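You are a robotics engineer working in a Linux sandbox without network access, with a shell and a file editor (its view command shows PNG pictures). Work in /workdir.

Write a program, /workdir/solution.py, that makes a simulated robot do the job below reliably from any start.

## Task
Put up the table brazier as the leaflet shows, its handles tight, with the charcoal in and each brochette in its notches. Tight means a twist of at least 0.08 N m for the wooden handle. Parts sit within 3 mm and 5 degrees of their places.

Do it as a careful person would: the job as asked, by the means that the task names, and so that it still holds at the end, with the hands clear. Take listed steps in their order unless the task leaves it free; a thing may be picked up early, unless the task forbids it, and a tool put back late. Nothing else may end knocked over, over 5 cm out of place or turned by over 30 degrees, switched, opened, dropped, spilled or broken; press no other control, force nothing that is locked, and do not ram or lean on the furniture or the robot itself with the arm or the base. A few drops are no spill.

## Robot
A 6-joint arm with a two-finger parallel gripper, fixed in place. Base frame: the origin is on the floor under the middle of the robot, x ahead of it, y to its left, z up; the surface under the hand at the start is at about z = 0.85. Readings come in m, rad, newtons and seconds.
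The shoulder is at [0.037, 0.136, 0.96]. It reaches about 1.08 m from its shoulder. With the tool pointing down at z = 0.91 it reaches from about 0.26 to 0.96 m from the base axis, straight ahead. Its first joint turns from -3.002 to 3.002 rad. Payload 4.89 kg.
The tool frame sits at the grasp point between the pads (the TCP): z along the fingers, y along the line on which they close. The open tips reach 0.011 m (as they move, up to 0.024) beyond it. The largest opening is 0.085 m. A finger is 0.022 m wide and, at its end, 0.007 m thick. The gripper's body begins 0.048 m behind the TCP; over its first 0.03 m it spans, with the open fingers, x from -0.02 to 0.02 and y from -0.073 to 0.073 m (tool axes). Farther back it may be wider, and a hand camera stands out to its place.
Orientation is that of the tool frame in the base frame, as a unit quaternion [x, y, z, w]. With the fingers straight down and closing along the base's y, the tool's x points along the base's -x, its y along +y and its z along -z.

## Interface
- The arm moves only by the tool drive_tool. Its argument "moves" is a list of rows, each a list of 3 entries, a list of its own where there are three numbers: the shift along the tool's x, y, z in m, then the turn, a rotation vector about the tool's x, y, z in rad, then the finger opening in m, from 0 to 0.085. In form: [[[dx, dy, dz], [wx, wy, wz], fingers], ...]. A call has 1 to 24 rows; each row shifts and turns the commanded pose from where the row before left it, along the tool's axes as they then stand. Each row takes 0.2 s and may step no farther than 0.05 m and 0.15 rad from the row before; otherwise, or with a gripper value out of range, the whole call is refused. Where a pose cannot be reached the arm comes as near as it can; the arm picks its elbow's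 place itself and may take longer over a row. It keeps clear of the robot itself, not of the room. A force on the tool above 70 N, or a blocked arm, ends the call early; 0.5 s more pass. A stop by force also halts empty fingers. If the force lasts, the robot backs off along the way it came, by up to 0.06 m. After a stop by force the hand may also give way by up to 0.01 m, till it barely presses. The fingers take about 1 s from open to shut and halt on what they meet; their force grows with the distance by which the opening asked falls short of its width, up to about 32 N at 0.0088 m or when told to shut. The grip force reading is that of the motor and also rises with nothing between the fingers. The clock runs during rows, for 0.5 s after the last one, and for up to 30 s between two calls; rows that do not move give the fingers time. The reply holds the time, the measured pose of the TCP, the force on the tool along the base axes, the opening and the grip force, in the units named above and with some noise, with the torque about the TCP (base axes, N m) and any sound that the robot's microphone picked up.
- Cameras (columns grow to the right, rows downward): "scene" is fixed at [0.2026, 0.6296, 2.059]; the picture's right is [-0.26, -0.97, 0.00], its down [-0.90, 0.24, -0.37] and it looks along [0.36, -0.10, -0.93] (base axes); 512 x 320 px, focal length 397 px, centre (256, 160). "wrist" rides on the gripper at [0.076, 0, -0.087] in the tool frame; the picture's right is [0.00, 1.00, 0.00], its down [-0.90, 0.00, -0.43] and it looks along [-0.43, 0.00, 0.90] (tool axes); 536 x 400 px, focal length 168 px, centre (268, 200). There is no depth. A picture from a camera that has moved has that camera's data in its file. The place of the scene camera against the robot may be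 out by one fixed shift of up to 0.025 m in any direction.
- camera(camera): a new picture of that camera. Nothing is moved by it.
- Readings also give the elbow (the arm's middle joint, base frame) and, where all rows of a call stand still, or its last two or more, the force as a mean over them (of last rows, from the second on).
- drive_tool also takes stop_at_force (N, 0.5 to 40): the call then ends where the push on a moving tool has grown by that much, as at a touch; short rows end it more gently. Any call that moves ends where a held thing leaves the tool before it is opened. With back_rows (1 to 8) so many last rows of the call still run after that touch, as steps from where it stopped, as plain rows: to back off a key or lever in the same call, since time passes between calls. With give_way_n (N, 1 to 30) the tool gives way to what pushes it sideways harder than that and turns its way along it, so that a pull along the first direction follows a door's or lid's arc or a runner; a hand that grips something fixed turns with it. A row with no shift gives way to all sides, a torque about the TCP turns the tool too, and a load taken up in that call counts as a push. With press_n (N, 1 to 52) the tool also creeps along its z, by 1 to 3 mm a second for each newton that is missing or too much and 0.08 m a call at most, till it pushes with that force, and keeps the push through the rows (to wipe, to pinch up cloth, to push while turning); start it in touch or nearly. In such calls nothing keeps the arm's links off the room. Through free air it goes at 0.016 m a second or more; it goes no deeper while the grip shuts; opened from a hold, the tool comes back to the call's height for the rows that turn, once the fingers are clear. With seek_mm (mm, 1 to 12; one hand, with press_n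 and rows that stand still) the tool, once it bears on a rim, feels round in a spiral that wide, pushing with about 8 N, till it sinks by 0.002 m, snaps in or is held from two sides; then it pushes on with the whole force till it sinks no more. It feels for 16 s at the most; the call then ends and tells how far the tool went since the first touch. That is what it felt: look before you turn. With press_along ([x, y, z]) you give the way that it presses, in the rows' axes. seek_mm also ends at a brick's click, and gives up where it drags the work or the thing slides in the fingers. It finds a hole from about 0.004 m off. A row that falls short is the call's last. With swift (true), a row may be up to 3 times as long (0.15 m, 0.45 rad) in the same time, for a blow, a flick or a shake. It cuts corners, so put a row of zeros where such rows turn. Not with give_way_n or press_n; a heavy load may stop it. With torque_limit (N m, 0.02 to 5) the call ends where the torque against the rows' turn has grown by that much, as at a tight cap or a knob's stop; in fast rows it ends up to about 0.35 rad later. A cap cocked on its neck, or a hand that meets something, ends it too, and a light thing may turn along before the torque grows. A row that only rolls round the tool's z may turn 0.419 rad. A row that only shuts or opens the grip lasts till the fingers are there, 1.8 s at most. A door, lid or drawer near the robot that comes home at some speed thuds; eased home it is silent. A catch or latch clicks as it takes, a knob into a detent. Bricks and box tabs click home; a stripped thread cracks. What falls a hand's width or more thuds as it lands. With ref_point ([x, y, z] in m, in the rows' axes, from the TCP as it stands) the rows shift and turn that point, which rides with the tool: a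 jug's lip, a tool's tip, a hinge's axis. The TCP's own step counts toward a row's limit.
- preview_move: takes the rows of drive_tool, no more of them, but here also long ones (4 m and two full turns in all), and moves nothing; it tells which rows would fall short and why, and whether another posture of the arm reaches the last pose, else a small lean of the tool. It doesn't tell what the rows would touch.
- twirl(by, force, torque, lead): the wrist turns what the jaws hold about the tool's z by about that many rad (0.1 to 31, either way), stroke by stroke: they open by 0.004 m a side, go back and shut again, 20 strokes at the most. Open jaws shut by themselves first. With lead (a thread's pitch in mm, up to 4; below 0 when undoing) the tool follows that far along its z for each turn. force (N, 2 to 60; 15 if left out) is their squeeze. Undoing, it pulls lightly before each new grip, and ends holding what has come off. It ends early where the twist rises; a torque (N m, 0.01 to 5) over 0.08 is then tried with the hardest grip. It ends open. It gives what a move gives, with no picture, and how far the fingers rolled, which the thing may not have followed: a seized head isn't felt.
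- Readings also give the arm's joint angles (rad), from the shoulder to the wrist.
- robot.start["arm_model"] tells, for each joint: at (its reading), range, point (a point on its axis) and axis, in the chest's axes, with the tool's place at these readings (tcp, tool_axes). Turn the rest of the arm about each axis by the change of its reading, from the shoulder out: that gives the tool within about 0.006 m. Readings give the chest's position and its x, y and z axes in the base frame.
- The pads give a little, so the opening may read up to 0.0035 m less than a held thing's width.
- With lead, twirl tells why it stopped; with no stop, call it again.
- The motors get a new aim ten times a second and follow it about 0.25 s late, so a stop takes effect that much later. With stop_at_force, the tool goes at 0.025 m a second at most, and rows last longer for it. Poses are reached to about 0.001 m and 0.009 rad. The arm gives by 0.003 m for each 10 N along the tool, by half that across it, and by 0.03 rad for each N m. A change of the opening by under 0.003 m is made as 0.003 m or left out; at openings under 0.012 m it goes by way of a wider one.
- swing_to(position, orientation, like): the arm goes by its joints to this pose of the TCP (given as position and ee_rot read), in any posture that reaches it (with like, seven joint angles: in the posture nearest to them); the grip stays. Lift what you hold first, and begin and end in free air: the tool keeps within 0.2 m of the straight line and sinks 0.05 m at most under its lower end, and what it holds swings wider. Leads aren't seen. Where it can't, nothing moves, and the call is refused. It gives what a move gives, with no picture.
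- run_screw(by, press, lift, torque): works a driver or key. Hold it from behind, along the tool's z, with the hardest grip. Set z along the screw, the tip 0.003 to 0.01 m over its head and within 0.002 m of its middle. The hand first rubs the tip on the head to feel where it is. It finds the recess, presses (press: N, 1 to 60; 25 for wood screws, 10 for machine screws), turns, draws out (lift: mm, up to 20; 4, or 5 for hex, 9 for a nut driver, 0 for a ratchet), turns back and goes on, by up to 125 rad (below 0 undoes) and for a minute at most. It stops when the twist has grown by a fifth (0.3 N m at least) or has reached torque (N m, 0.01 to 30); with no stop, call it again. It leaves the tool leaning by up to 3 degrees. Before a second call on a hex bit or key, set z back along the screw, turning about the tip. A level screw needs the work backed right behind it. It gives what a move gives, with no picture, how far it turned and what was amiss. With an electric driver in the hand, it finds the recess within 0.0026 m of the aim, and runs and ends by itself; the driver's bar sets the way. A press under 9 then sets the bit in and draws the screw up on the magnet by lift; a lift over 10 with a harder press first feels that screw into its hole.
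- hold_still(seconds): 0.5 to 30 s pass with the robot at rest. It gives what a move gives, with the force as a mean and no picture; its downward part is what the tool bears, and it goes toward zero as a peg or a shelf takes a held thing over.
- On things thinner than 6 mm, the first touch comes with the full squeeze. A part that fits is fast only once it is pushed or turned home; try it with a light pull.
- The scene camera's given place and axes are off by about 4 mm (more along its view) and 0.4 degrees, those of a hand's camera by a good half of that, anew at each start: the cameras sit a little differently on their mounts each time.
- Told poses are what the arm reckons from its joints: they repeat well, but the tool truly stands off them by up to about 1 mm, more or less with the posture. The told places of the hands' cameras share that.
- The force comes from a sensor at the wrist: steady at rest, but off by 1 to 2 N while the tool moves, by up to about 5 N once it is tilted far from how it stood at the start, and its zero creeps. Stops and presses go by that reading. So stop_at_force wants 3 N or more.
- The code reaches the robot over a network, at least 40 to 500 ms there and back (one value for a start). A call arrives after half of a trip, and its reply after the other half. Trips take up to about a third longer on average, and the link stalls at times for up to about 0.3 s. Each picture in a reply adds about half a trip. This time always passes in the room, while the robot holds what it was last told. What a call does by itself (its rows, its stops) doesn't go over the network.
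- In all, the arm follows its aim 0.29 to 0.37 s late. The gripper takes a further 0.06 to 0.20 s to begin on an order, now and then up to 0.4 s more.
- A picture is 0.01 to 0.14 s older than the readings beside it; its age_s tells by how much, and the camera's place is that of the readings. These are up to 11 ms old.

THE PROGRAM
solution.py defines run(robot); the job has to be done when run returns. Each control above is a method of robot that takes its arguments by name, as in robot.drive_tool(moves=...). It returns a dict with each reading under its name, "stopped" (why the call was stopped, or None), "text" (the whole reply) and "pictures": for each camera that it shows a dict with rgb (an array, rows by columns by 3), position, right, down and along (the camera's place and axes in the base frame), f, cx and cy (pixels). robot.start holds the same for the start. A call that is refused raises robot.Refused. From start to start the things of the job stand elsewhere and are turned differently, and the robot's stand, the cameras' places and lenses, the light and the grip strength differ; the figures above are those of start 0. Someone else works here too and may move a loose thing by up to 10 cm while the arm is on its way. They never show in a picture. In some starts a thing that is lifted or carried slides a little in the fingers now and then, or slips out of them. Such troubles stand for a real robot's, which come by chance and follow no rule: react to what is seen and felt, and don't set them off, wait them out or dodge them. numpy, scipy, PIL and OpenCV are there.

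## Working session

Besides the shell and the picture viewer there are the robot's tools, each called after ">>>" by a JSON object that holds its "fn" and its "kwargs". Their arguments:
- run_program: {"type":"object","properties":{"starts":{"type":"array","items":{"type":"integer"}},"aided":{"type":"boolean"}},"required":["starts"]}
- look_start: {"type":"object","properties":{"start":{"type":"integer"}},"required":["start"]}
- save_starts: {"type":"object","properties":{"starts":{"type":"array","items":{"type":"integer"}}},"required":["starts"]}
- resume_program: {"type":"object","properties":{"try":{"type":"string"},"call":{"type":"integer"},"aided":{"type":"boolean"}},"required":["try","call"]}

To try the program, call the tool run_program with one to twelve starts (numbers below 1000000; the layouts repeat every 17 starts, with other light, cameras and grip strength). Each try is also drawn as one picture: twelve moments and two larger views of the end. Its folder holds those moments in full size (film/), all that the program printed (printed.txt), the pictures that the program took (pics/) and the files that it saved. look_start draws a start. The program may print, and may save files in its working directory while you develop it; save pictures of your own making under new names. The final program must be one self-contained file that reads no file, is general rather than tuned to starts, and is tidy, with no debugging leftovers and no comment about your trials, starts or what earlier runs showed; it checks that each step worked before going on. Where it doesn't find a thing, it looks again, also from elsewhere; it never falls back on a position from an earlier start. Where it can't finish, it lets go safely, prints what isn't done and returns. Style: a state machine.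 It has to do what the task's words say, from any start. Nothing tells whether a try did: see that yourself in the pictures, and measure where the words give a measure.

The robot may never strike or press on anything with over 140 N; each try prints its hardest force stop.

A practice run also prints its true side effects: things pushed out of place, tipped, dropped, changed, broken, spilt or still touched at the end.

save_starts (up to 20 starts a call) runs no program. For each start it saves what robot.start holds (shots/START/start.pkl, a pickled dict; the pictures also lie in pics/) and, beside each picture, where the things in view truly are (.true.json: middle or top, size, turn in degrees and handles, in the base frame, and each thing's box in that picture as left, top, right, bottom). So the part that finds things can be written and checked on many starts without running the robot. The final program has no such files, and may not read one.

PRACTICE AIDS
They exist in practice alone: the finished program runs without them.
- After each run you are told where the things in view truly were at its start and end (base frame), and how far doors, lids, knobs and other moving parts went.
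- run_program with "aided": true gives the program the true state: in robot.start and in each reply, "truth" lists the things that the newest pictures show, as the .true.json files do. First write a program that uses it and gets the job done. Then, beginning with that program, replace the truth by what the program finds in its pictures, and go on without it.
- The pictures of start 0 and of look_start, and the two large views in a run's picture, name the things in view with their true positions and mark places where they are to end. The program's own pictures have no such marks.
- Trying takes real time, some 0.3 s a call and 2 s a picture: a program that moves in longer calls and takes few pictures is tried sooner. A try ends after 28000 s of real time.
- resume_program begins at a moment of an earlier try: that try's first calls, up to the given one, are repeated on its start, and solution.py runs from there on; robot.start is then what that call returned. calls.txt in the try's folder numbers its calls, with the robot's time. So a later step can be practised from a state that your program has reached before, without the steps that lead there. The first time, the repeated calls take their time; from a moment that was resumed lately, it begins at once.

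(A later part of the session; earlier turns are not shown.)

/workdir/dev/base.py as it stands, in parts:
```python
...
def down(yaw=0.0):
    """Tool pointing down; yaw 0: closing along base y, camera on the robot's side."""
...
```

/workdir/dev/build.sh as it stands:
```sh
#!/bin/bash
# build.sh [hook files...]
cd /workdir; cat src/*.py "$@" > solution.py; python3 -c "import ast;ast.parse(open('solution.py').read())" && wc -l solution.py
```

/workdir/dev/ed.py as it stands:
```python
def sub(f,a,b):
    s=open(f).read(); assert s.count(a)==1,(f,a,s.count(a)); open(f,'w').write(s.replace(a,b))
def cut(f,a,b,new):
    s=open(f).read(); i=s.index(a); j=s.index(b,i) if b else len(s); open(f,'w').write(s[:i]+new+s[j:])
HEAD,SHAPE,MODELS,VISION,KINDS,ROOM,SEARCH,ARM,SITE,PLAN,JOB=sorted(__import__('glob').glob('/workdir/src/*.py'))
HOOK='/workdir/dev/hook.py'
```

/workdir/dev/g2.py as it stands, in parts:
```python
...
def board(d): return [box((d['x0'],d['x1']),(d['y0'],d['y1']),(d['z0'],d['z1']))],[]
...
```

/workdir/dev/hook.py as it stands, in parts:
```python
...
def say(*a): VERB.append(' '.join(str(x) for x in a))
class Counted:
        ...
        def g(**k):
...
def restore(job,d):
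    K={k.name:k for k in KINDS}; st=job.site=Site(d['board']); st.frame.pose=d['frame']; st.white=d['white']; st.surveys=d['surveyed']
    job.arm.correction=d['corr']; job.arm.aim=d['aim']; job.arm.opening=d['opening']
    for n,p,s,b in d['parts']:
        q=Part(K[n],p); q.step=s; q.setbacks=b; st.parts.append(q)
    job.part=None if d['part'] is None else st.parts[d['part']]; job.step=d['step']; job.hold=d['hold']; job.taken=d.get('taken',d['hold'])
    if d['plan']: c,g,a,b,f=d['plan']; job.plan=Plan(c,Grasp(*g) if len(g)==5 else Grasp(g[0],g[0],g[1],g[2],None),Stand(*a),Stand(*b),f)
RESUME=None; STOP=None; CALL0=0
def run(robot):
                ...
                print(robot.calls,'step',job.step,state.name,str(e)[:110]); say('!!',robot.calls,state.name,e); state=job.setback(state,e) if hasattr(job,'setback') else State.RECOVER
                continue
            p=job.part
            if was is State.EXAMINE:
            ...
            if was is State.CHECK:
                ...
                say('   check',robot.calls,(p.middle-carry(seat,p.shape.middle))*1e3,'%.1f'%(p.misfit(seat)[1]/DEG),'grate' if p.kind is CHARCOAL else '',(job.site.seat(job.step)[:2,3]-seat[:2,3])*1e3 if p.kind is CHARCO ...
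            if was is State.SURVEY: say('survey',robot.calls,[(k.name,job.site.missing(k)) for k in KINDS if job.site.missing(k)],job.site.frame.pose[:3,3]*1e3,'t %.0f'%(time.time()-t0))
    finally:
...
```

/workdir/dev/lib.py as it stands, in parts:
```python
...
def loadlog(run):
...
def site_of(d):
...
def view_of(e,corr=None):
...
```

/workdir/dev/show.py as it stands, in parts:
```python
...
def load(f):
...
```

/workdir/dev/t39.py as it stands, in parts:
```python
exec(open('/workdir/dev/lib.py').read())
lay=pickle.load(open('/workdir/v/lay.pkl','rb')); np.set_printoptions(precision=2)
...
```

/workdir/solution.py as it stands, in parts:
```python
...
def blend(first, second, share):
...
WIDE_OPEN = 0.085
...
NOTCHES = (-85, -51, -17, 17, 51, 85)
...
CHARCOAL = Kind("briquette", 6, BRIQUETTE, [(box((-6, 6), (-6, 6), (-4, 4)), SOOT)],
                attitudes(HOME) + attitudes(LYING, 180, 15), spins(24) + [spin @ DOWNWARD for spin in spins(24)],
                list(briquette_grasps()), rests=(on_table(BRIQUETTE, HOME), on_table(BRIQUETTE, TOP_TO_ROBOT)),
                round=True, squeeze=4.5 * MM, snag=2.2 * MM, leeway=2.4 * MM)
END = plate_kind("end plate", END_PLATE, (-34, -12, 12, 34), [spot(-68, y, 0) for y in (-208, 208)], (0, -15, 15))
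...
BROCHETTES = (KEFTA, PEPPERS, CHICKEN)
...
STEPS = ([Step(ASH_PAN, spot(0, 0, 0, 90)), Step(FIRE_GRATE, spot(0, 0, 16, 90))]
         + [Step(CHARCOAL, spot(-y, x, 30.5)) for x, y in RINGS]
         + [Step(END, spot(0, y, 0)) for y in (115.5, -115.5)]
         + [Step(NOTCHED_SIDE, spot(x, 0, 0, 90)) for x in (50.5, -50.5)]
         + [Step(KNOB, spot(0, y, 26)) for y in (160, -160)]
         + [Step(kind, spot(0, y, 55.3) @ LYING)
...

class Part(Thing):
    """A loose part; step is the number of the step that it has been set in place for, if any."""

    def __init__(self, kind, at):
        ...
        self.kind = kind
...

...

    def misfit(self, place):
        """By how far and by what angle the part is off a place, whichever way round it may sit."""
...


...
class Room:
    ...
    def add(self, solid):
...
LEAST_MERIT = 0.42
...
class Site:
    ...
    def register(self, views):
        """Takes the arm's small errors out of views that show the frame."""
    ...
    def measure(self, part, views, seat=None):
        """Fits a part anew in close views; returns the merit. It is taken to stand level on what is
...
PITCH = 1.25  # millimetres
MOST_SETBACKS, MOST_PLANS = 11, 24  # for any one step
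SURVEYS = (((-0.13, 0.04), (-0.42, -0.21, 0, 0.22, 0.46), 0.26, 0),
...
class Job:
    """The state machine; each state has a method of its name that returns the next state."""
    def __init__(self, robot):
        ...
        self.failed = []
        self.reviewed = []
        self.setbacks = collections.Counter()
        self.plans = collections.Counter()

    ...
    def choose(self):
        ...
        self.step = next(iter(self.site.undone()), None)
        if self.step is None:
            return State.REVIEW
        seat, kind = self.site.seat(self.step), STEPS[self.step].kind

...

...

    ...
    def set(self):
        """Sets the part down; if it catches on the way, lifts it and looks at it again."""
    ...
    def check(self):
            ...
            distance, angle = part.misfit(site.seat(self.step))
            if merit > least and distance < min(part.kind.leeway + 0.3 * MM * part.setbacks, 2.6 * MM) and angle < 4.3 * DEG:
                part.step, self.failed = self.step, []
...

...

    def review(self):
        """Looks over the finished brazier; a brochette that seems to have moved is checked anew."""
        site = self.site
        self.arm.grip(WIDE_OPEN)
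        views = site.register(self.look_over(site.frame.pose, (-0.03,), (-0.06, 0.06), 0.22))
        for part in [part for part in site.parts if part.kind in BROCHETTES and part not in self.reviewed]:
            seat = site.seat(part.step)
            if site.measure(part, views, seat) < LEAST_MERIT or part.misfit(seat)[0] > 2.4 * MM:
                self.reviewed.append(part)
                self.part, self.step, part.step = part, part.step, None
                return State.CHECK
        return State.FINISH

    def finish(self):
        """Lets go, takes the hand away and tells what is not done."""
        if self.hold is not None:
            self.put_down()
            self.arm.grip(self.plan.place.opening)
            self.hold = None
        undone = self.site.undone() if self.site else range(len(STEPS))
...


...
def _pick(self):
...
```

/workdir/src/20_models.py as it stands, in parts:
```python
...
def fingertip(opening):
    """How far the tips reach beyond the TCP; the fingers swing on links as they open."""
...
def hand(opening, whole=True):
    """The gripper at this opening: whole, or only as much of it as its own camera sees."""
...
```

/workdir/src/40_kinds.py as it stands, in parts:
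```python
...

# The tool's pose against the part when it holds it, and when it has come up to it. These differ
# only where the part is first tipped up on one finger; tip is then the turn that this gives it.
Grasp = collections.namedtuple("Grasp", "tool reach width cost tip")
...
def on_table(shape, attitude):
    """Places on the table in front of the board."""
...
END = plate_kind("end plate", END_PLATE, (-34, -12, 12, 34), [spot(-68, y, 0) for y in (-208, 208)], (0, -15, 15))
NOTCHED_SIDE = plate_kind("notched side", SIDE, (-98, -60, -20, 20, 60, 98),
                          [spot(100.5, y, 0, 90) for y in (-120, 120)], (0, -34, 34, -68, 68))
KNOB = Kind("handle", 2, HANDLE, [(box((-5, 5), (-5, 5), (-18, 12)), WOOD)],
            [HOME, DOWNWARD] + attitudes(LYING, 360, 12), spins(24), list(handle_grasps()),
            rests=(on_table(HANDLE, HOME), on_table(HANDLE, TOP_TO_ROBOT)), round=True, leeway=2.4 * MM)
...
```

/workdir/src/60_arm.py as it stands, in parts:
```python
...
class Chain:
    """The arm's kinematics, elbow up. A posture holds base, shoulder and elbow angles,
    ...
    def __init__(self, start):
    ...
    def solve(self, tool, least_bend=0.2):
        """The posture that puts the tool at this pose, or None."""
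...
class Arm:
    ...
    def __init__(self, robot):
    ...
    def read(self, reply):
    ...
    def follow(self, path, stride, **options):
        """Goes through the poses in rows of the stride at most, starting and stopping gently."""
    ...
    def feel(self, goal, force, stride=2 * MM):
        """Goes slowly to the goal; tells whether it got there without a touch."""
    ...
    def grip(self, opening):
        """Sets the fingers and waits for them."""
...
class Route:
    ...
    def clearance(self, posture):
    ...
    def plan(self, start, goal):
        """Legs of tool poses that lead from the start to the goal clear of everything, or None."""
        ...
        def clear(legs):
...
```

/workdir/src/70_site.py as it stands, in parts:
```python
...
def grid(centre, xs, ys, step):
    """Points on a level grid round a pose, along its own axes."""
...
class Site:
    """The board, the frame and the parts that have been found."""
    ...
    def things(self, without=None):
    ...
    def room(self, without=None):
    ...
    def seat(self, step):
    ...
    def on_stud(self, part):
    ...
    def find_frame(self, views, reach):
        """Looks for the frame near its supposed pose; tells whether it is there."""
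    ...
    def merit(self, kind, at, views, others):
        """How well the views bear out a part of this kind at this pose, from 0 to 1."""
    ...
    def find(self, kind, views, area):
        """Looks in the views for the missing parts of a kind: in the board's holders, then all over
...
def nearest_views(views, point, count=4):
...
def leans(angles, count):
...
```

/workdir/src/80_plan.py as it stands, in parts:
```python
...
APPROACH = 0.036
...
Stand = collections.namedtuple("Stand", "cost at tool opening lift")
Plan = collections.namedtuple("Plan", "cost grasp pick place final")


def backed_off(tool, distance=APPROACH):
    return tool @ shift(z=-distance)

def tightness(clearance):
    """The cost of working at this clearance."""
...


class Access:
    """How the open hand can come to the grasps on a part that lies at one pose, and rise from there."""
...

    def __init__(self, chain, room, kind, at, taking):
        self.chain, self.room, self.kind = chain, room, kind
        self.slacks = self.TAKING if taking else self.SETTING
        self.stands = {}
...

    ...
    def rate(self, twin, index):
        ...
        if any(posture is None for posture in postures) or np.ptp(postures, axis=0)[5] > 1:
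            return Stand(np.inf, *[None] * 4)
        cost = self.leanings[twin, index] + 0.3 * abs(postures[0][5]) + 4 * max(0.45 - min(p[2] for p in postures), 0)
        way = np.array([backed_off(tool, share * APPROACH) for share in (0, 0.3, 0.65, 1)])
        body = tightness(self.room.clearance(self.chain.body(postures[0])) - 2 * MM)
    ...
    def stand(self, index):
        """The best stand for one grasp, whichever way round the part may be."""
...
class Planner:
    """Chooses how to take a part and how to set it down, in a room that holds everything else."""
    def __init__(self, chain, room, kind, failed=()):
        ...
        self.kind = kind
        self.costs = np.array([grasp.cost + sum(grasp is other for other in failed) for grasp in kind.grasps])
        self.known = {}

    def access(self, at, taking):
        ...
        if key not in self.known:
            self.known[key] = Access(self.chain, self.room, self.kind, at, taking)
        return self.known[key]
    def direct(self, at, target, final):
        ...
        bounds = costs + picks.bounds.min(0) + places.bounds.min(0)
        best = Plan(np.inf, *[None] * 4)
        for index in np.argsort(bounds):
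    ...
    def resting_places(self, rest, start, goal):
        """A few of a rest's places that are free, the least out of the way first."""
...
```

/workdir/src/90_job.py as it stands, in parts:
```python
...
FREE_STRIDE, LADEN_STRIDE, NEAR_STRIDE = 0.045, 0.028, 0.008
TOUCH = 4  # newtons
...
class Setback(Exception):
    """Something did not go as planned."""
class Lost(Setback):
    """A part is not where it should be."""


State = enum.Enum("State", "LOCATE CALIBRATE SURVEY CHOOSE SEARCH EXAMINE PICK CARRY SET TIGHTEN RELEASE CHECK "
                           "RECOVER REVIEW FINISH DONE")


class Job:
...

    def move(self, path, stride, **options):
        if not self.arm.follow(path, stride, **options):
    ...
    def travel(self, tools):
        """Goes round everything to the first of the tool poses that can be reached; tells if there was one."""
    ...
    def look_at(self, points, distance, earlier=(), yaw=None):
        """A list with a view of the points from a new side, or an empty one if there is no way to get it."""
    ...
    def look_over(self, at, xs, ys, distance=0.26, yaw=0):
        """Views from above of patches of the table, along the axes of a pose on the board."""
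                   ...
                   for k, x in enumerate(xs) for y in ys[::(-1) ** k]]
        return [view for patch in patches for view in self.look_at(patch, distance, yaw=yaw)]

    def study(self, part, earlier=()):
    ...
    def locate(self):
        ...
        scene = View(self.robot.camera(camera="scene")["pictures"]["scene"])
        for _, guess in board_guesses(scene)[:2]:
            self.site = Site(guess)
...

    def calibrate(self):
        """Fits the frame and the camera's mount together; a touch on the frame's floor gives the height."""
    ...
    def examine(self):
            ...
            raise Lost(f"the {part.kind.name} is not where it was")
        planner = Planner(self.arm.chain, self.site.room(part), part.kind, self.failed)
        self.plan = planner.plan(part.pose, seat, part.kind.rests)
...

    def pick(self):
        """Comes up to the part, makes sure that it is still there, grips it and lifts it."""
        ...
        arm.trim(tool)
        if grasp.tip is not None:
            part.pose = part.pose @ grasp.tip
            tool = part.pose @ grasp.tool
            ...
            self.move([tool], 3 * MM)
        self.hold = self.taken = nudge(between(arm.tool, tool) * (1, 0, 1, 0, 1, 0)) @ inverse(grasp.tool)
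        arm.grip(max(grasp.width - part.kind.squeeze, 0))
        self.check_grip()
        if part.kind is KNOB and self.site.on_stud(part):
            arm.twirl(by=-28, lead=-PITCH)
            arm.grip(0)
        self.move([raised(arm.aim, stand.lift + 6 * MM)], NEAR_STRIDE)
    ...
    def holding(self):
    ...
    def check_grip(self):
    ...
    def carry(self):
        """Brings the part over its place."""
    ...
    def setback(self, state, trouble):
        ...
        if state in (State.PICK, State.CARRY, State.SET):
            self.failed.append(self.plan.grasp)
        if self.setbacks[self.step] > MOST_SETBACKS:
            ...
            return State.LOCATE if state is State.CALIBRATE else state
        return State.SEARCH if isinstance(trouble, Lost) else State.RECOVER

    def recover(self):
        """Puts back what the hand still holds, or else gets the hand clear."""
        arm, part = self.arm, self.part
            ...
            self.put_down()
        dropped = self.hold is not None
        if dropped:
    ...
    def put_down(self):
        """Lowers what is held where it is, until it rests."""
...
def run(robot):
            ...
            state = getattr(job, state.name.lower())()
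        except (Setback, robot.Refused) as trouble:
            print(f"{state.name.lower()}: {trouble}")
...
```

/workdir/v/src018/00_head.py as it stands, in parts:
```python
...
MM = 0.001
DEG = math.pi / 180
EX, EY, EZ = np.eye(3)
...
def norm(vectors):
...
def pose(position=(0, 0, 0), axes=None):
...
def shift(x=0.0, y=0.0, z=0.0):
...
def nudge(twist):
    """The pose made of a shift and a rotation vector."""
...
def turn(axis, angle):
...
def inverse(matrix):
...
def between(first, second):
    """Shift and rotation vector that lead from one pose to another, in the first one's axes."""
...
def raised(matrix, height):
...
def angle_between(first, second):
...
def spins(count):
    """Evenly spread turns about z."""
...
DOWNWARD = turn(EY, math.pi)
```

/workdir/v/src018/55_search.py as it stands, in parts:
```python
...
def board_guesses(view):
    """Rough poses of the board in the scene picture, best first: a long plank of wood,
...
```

```bash
cd /workdir; python3 - <<'E'
exec(open('dev/ed.py').read())
# ---- planner
sub(PLAN,'''    def __init__(self, chain, room, kind, at, taking):
        self.chain, self.room, self.kind = chain, room, kind
''','''    def __init__(self, chain, room, kind, at, taking, shunned):
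        self.chain, self.room, self.kind, self.shunned = chain, room, kind, shunned
''')
sub(PLAN,'''        way = np.array([backed_off(tool, share * APPROACH)''','''        cost += 1.5 * sum(alike(tool, other) for other in self.shunned)
        way = np.array([backed_off(tool, share * APPROACH)''')
sub(PLAN,'''def tightness(clearance):''','''def alike(first, second):
    """Whether two poses of the tool put the fingers in about the same places."""
    steps = [between(first @ spin, second) for spin in spins(2)]
    return any(norm(step[:3]) < 12 * MM and norm(step[3:]) < 12 * DEG for step in steps)


def tightness(clearance):''')
sub(PLAN,'''        self.costs = np.array([grasp.cost + sum(grasp is other for other in failed) for grasp in kind.grasps])
''','''        self.costs = np.array([grasp.cost + 0.5 * sum(grasp is plan.grasp for plan in failed) for grasp in kind.grasps])
        self.shunned = [plan.pick.tool for plan in failed]
''')
sub(PLAN,'Access(self.chain, self.room, self.kind, at, taking)','Access(self.chain, self.room, self.kind, at, taking, self.shunned)')
open(PLAN,'a').write('''
    def parking(self, plan):
        """The plan changed so that it leaves the part on the table, turned as it was to be set down."""
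        index = next(k for k, grasp in enumerate(self.kind.grasps) if grasp is plan.grasp)
        rest = on_table(self.kind.shape, pose(axes=(self.room.back @ plan.place.at)[:3, :3]))
        places = self.resting_places(rest, plan.pick.at[:3, 3], plan.place.at[:3, 3])
        place = min((self.access(at, False).stand(index) for at in places), key=lambda stand: stand.cost, default=NO_STAND)
        return plan._replace(cost=place.cost, place=place, final=False)

    def drags(self, at):
        """Tool poses that put the shut fingers on top of the part, each with a way to drag it into the open."""
        points = carry(at, self.kind.shape.skin)
        probes = (points + np.array([4, 12, 20])[:, None, None] * MM * EZ)[..., None, :]
        ways = sorted((0.04 * spin[:3, 0] for spin in spins(12)), key=lambda way: -self.room.clearance(probes + way).sum())
        top = points[points[:, 2] > points[:, 2].max() - 2 * MM]
        top = top[np.argsort(norm(top - top.mean(0)))][::max(1, len(top) // 16)]
        for way in ways[:5]:
            tools = (pose(point) @ lean @ spin @ DOWNWARD @ shift(z=-fingertip(0))
                     for lean, point, spin in itertools.product(leans((15,), 6), top, spins(8)))
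            for tool in tools:
                stops = [raised(tool, APPROACH)] + [pose(share * way + 5 * MM * EZ) @ tool for share in (0, 0.5, 1)]
                if all(self.room.clearance(carry(stop, hand(0).skin)) > 2.5 * MM and self.chain.solve(stop) is not None
                       for stop in stops):
                    yield tool, way
                    break
''')
sub(PLAN,'''Plan = collections.namedtuple("Plan", "cost grasp pick place final")
''','''Plan = collections.namedtuple("Plan", "cost grasp pick place final")
NO_STAND = Stand(np.inf, None, None, None, None)
NO_PLAN = Plan(np.inf, None, None, None, False)
''')
s=open(PLAN).read().replace('Stand(np.inf, *[None] * 4)','NO_STAND').replace('Plan(np.inf, *[None] * 4)','NO_PLAN'); open(PLAN,'w').write(s)
# ---- job
sub(JOB,'''    """A part is not where it should be."""
''','''    """A part is not where it should be."""


class Cornered(Setback):
    """A part lies where the fingers cannot get round it."""
''')
sub(JOB,'''"LOCATE CALIBRATE SURVEY CHOOSE SEARCH EXAMINE PICK CARRY SET TIGHTEN RELEASE CHECK "
                           "RECOVER''','''"LOCATE CALIBRATE SURVEY CHOOSE SEARCH EXAMINE DRAG PICK CARRY SET TIGHTEN RELEASE "
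                           "CHECK RECOVER''')
sub(JOB,'''    def move(self, path, stride, **options):''','''    def planner(self):
        return Planner(self.arm.chain, self.site.room(self.part), self.part.kind, self.failed)

    def move(self, path, stride, **options):''')
cut(JOB,'        planner = Planner(self.arm.chain, self.site.room(part)','    def pick(self):','''        self.plan = self.planner().plan(part.pose, seat, part.kind.rests)
        if self.plan.cost == np.inf:
            raise Cornered(f"there is no way to take the {part.kind.name}")
        return State.PICK

    def drag(self):
        """Presses lightly on the part with the shut fingers and slides it to where there is more room."""
        arm, part = self.arm, self.part
        drags = list(itertools.islice(self.planner().drags(part.pose), 3))
        if not drags:
            raise Setback(f"there is no way to shift the {part.kind.name}")
        tool, way = drags[(part.setbacks - 1) % len(drags)]
        arm.grip(0)
        if not self.travel([raised(tool, APPROACH)]) or arm.feel(raised(tool, -4 * MM), TOUCH):
            raise Setback(f"the fingers do not get onto the {part.kind.name}")
        start = arm.tool[:3, 3]
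        arm.follow([pose(way) @ arm.aim], 3 * MM, press_n=5)
        part.pose = pose(0.93 * (arm.tool[:3, 3] - start) * (1, 1, 0)) @ part.pose
        self.move([raised(arm.tool, APPROACH)], NEAR_STRIDE)
        arm.grip(0.04)
        return State.EXAMINE

''')
cut(JOB,'''        if grasp.tip is not None:
            part.pose = part.pose @ grasp.tip''','        if part.kind is KNOB and self.site.on_stud(part):','''        self.hold = self.taken = nudge(between(arm.tool, tool) * (1, 0, 1, 0, 1, 0)) @ inverse(grasp.tool)
        arm.grip(max(grasp.width - part.kind.squeeze, 0))
        if grasp.tip is not None:
            self.move([part.pose @ grasp.tip @ grasp.tool], 3 * MM)
        self.check_grip()
''')
sub(JOB,'self.failed.append(self.plan.grasp)','self.failed.append(self.plan)')
sub(JOB,'        return State.SEARCH if isinstance(trouble, Lost) else State.RECOVER','        return {Lost: State.SEARCH, Cornered: State.DRAG}.get(type(trouble), State.RECOVER)')
cut(JOB,'        """Puts back what the hand still holds','        dropped = self.hold is not None','''        """Parks what the hand still holds on the table, or else gets the hand clear."""
        arm, part = self.arm, self.part
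        if self.hold is not None and self.holding():
            parking = self.planner().parking(self.plan)
            if parking.cost < np.inf:
                self.plan = parking
                self.move([raised(arm.aim, 0.02)], NEAR_STRIDE)
                return State.CARRY
            self.put_down()
''')
sub(KINDS,'''# The tool's pose against the part when it holds it, and when it has come up to it. These differ
# only where the part is first tipped up on one finger; tip is then the turn that this gives it.''','''# The tool's pose against the part when it holds it, and when it has come up to it. These differ
# only where the part is pinched askew and tips up as it is lifted; tip is then that turn.''')
sub(HOOK,"if d['plan']: c,g,a,b,f=d['plan']; job.plan=Plan(c,Grasp(*g) if len(g)==5 else Grasp(g[0],g[0],g[1],g[2],None),Stand(*a),Stand(*b),f)",
"if d['plan']: c,g,a,b,f=d['plan']; job.plan=Plan(c,next((x for k in ([job.part.kind] if job.part else KINDS) for x in k.grasps if np.allclose(x.reach,g[1]) and x.width==g[2]),Grasp(*g)),Stand(*a),Stand(*b),f)")
E
cat > dev/t41.py <<'E'
exec(open('/workdir/dev/lib.py').read())
np.set_printoptions(precision=1)
L=loadlog('018_start5')
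S=[i for i,e in enumerate(L) if e['kind']=='state' and e['state'] in('SEARCH','SURVEY') and e['snap'] and e['snap']['step'] is not None][:3]
for i in S:
    j=next(k for k in range(i+1,len(L)) if L[k]['kind']=='state'); vs=[view_of(e) for e in L[i+1:j]]; st=site_of(L[j]['snap']); B=inverse(st.board.pose); t=time.time()
    n=len(st.parts); st.find(NOTCHED_SIDE,vs,grid(st.board.pose,(-.2,.2),(-.2,.2),4*MM))
    tr=[(carry(B,x['centre'])*1e3,x['tilt']) for e in L[i+1:j] for x in e['truth'] if x['name']=='notched side'][-2:]
    print(L[i]['state'],L[i]['call'],len(vs),[(carry(B,p.middle)*1e3,angle_between(p.pose[:3,2],EZ)/DEG,round(st.merit(p.kind,p.pose,nearest_views(vs,p.middle),st.things(p)),2)) for p in st.parts[n:]],tr,'%.0fs'%(time.time()-t))
ch=Chain(pickle.load(open('/workdir/shots/7/start.pkl','rb')))
L=loadlog('018_start7'); d=[e for e in L if e['snap']][-1]['snap']; st=site_of(d); p=st.parts[d['part']]; B=inverse(st.board.pose); print(carry(B,p.middle)*1e3)
P=Planner(ch,st.room(p),p.kind); t=time.time()
for tool,way in itertools.islice(P.drags(p.pose),3): print(carry(B,tool[:3,3])*1e3,tool[:3,2],way*1e3,'%.0fs'%(time.time()-t),P.plan(pose(way*.93)@p.pose,st.seat(9),p.kind.rests).cost)
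E
python3 dev/t41.py
```

```text
SEARCH 468 4 [(array([-19. ,  -0.4,  73.2]), 92.23133570392127, np.float64(0.91))] [(array([-19. ,  -0.9,  72.4]), 92), (array([51. ,  0.1, 59.4]), 0)] 14s
SURVEY 477 18 [(array([-19.5,  -0.4,  73.1]), 90.15170862841326, np.float64(0.85))] [(array([-19. ,  -0.9,  72.4]), 92), (array([51. ,  0.1, 59.4]), 0)] 12sTraceback (most recent call last):
  File "/workdir/dev/t41.py", line 7, in <module>
    n=len(st.parts); st.find(NOTCHED_SIDE,vs,grid(st.board.pose,(-.2,.2),(-.2,.2),4*MM))
                     ~~~~~~~^^^^^^^^^^^^^^^^^^^^^^^^^^^^^^^^^^^^^^^^^^^^^^^^^^^^^^^^^^^^
  File "/workdir/src/70_site.py", line 189, in find
    self.admit(kind, [rate([self.board.pose @ home]) for home in kind.homes], SURE_MERIT)
                      ~~~~^^^^^^^^^^^^^^^^^^^^^^^^^^
  File "/workdir/src/70_site.py", line 187, in rate
    return self.refine(kind, starts, nearest_views(views, carry(starts[0], kind.shape.middle)), self.things(), room)
           ~~~~~~~~~~~^^^^^^^^^^^^^^^^^^^^^^^^^^^^^^^^^^^^^^^^^^^^^^^^^^^^^^^^^^^^^^^^^^^^^^^^^^^^^^^^^^^^^^^^^^^^^^
  File "/workdir/src/70_site.py", line 101, in refine
    best = max(best, (self.merit(kind, at, views, others), at), key=lambda item: item[0])
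                      ~~~~~~~~~~^^^^^^^^^^^^^^^^^^^^^^^^^
  File "/workdir/src/70_site.py", line 90, in merit
    if len(np.vstack(seen)):
           ~~~~~~~~~^^^^^^
    return _nx.concatenate(arrs, 0, dtype=dtype, casting=casting)
           ~~~~~~~~~~~~~~~^^^^^^^^^^^^^^^^^^^^^^^^^^^^^^^^^^^^^^^
ValueError: need at least one array to concatenate
```

```bash
cd /workdir; python3 - <<'E'
exec(open('dev/ed.py').read())
sub(JOB,'''        return [view for patch in patches for view in self.look_at(patch, distance, yaw=yaw)]
''','''        views = [view for patch in patches for view in self.look_at(patch, distance, yaw=yaw)]
        if not views:
            raise Setback("there is no view of that part of the table")
        return views
''')
cut(JOB,'        for _, guess in board_guesses(scene)[:2]:','    def calibrate(self):','''        guesses = board_guesses(scene)[:3]
        self.site = Site(guesses[self.setbacks[None] % len(guesses)][1])
        self.views = self.look_over(self.site.board.pose, (-0.03,), (-0.08, 0.08))
        if not self.site.find_frame(self.views, 0.06):
            raise Setback("the frame is not to be seen")
        return State.CALIBRATE

''')
sub(JOB,'except (Setback, robot.Refused) as trouble:','except (Setback, robot.Refused, np.linalg.LinAlgError) as trouble:')
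E
sed -i 's/is not None\]\[:3\]/is not None][:0]/' dev/t41.py; python3 dev/t41.py
```

```text
[-88.  -41.3   1.7]
[-91.4 -41.3  27.2] [ 0.  0. -1.] [-40.   0.   0.] 0s 6.935374693441066
[-91.4 -41.3  27.2] [ 0.  0. -1.] [-34.6 -20.    0. ] 2s 6.935374693441066
[-91.4 -41.3  27.2] [ 0.  0. -1.] [-34.6  20.    0. ] 2s 6.935374693441066
```

```bash
cd /workdir; python3 - <<'E'
exec(open('dev/ed.py').read())
sub(PLAN,'(0.04 * spin[:3, 0] for spin in spins(12))','(0.03 * spin[:3, 0] for spin in spins(12))')
sub(JOB,'''        self.reviewed = []
''','''        self.doubted = []
        self.reviews = {FIRST_BROCHETTE: (CHARCOAL, END, NOTCHED_SIDE), None: BROCHETTES}
''')
sub(JOB,'''        if self.step is None:
            return State.REVIEW
''','''        if self.step in self.reviews:
            return State.REVIEW
        if self.step is None:
            return State.FINISH
''')
sub(JOB,'''            if merit > least and distance < min(part.kind.leeway + 0.3 * MM * part.setbacks, 2.6 * MM) and angle < 4.3 * DEG:''',
'''            leeway = min(part.kind.leeway + 0.3 * MM * part.setbacks + (part in self.doubted), MOST_OFFSET)
            if merit > least and distance < leeway and angle < MOST_TILT:''')
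cut(JOB,'    def review(self):','    def finish(self):','''    def review(self):
        """Looks over the brazier before the brochettes cover it, and at the end; what seems to have
        moved is checked anew."""
        site = self.site
        self.arm.grip(WIDE_OPEN)
        views = site.register(self.look_over(site.frame.pose, (-0.06, 0.03), (-0.07, 0.07), 0.2))
        for part in site.parts:
            if part.kind in self.reviews[self.step] and part.step is not None and part not in self.doubted:
                seat = site.seat(part.step)
                merit = site.measure(part, views, seat)
                distance, angle = part.misfit(seat)
                if merit < LEAST_MERIT or distance > MOST_OFFSET or angle > MOST_TILT:
                    self.doubted.append(part)
                    self.part, self.step, part.step = part, part.step, None
                    return State.CHECK
        del self.reviews[self.step]
        return State.CHOOSE

''')
sub(JOB,'MOST_SETBACKS, MOST_PLANS','MOST_OFFSET, MOST_TILT = 2.6 * MM, 4.3 * DEG  # of a part in its place\nMOST_SETBACKS, MOST_PLANS')
sub(JOB,'''min(part.kind.leeway + 0.3 * MM * part.setbacks + (part in self.doubted), MOST_OFFSET)''','''MOST_OFFSET if part in self.doubted else min(part.kind.leeway + 0.3 * MM * part.setbacks, MOST_OFFSET)''')
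sub(KINDS,'''

class Part(Thing):''','''FIRST_BROCHETTE = len(STEPS) - len(NOTCHES)


class Part(Thing):''')
sub(HOOK,"            if was is State.SURVEY:","            if was is State.REVIEW: say('review',robot.calls,state.name,job.step,[(q.step,round(q.misfit(job.site.seat(q.step))[0]*1e3,1),round(q.misfit(job.site.seat(q.step))[1]/DEG)) for q in job.site.parts if q.step is not None and q.step>1 and (q.step>13)==(p.kind in BROCHETTES)])\n            if was is State.DRAG: say('drag',robot.calls)\n            if was is State.SURVEY:")
open('dev/drop.py','w').write('''

# ======== dev: drop things on purpose at random moments
import random
_move=Job.move; _pick=Job.pick; _D=dict(seen=set(),left=None,rng=None)
def _pick2(self):
    r=_D['rng']=_D['rng'] or random.Random(repr(self.robot.start['position'])+SEED); _D['left']=None
    if self.step not in _D['seen'] and self.plan.final:
        _D['seen'].add(self.step)
        if r.random()<(PLATE if 8<=self.step<=11 else OTHER): _D['left']=r.choice([r.uniform(.015,.08),r.uniform(.05,.25),r.uniform(.05,.4)])
    return _pick(self)
def _move2(self,path,stride,**o):
    if self.hold is None or _D['left'] is None: return _move(self,path,stride,**o)
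    fine=[blend(a,b,k/8) for a,b in zip([self.arm.aim]+list(path),path) for k in range(1,9)]
    d=np.cumsum([norm(a[:3,3]-b[:3,3]) for a,b in zip([self.arm.aim]+fine,fine)])
    if d[-1]<_D['left']: _D['left']-=d[-1]; return _move(self,path,stride,**o)
    _move(self,fine[:int(np.searchsorted(d,_D['left']))+1],stride,**o); _D['left']=None
    a=self.arm; was=a.opening; at=carry(inverse(self.site.board.pose)@a.tool@self.hold,self.part.shape.middle)
    a.grip(a.width+.008); a.follow([raised(a.aim,.012)],.004); a.grip(was)
    raise Setback('DROP at %s'%(at*1e3).astype(int))
Job.move=_move2; Job.pick=_pick2
SEED='a'; PLATE=.6; OTHER=.1
''')
E
dev/build.sh dev/hook.py dev/drop.py; python3 -c "import ast;ast.parse(open('solution.py').read())"; python3 -m pyflakes solution.py 2>/dev/null | head
```

```text
2017 solution.py
```

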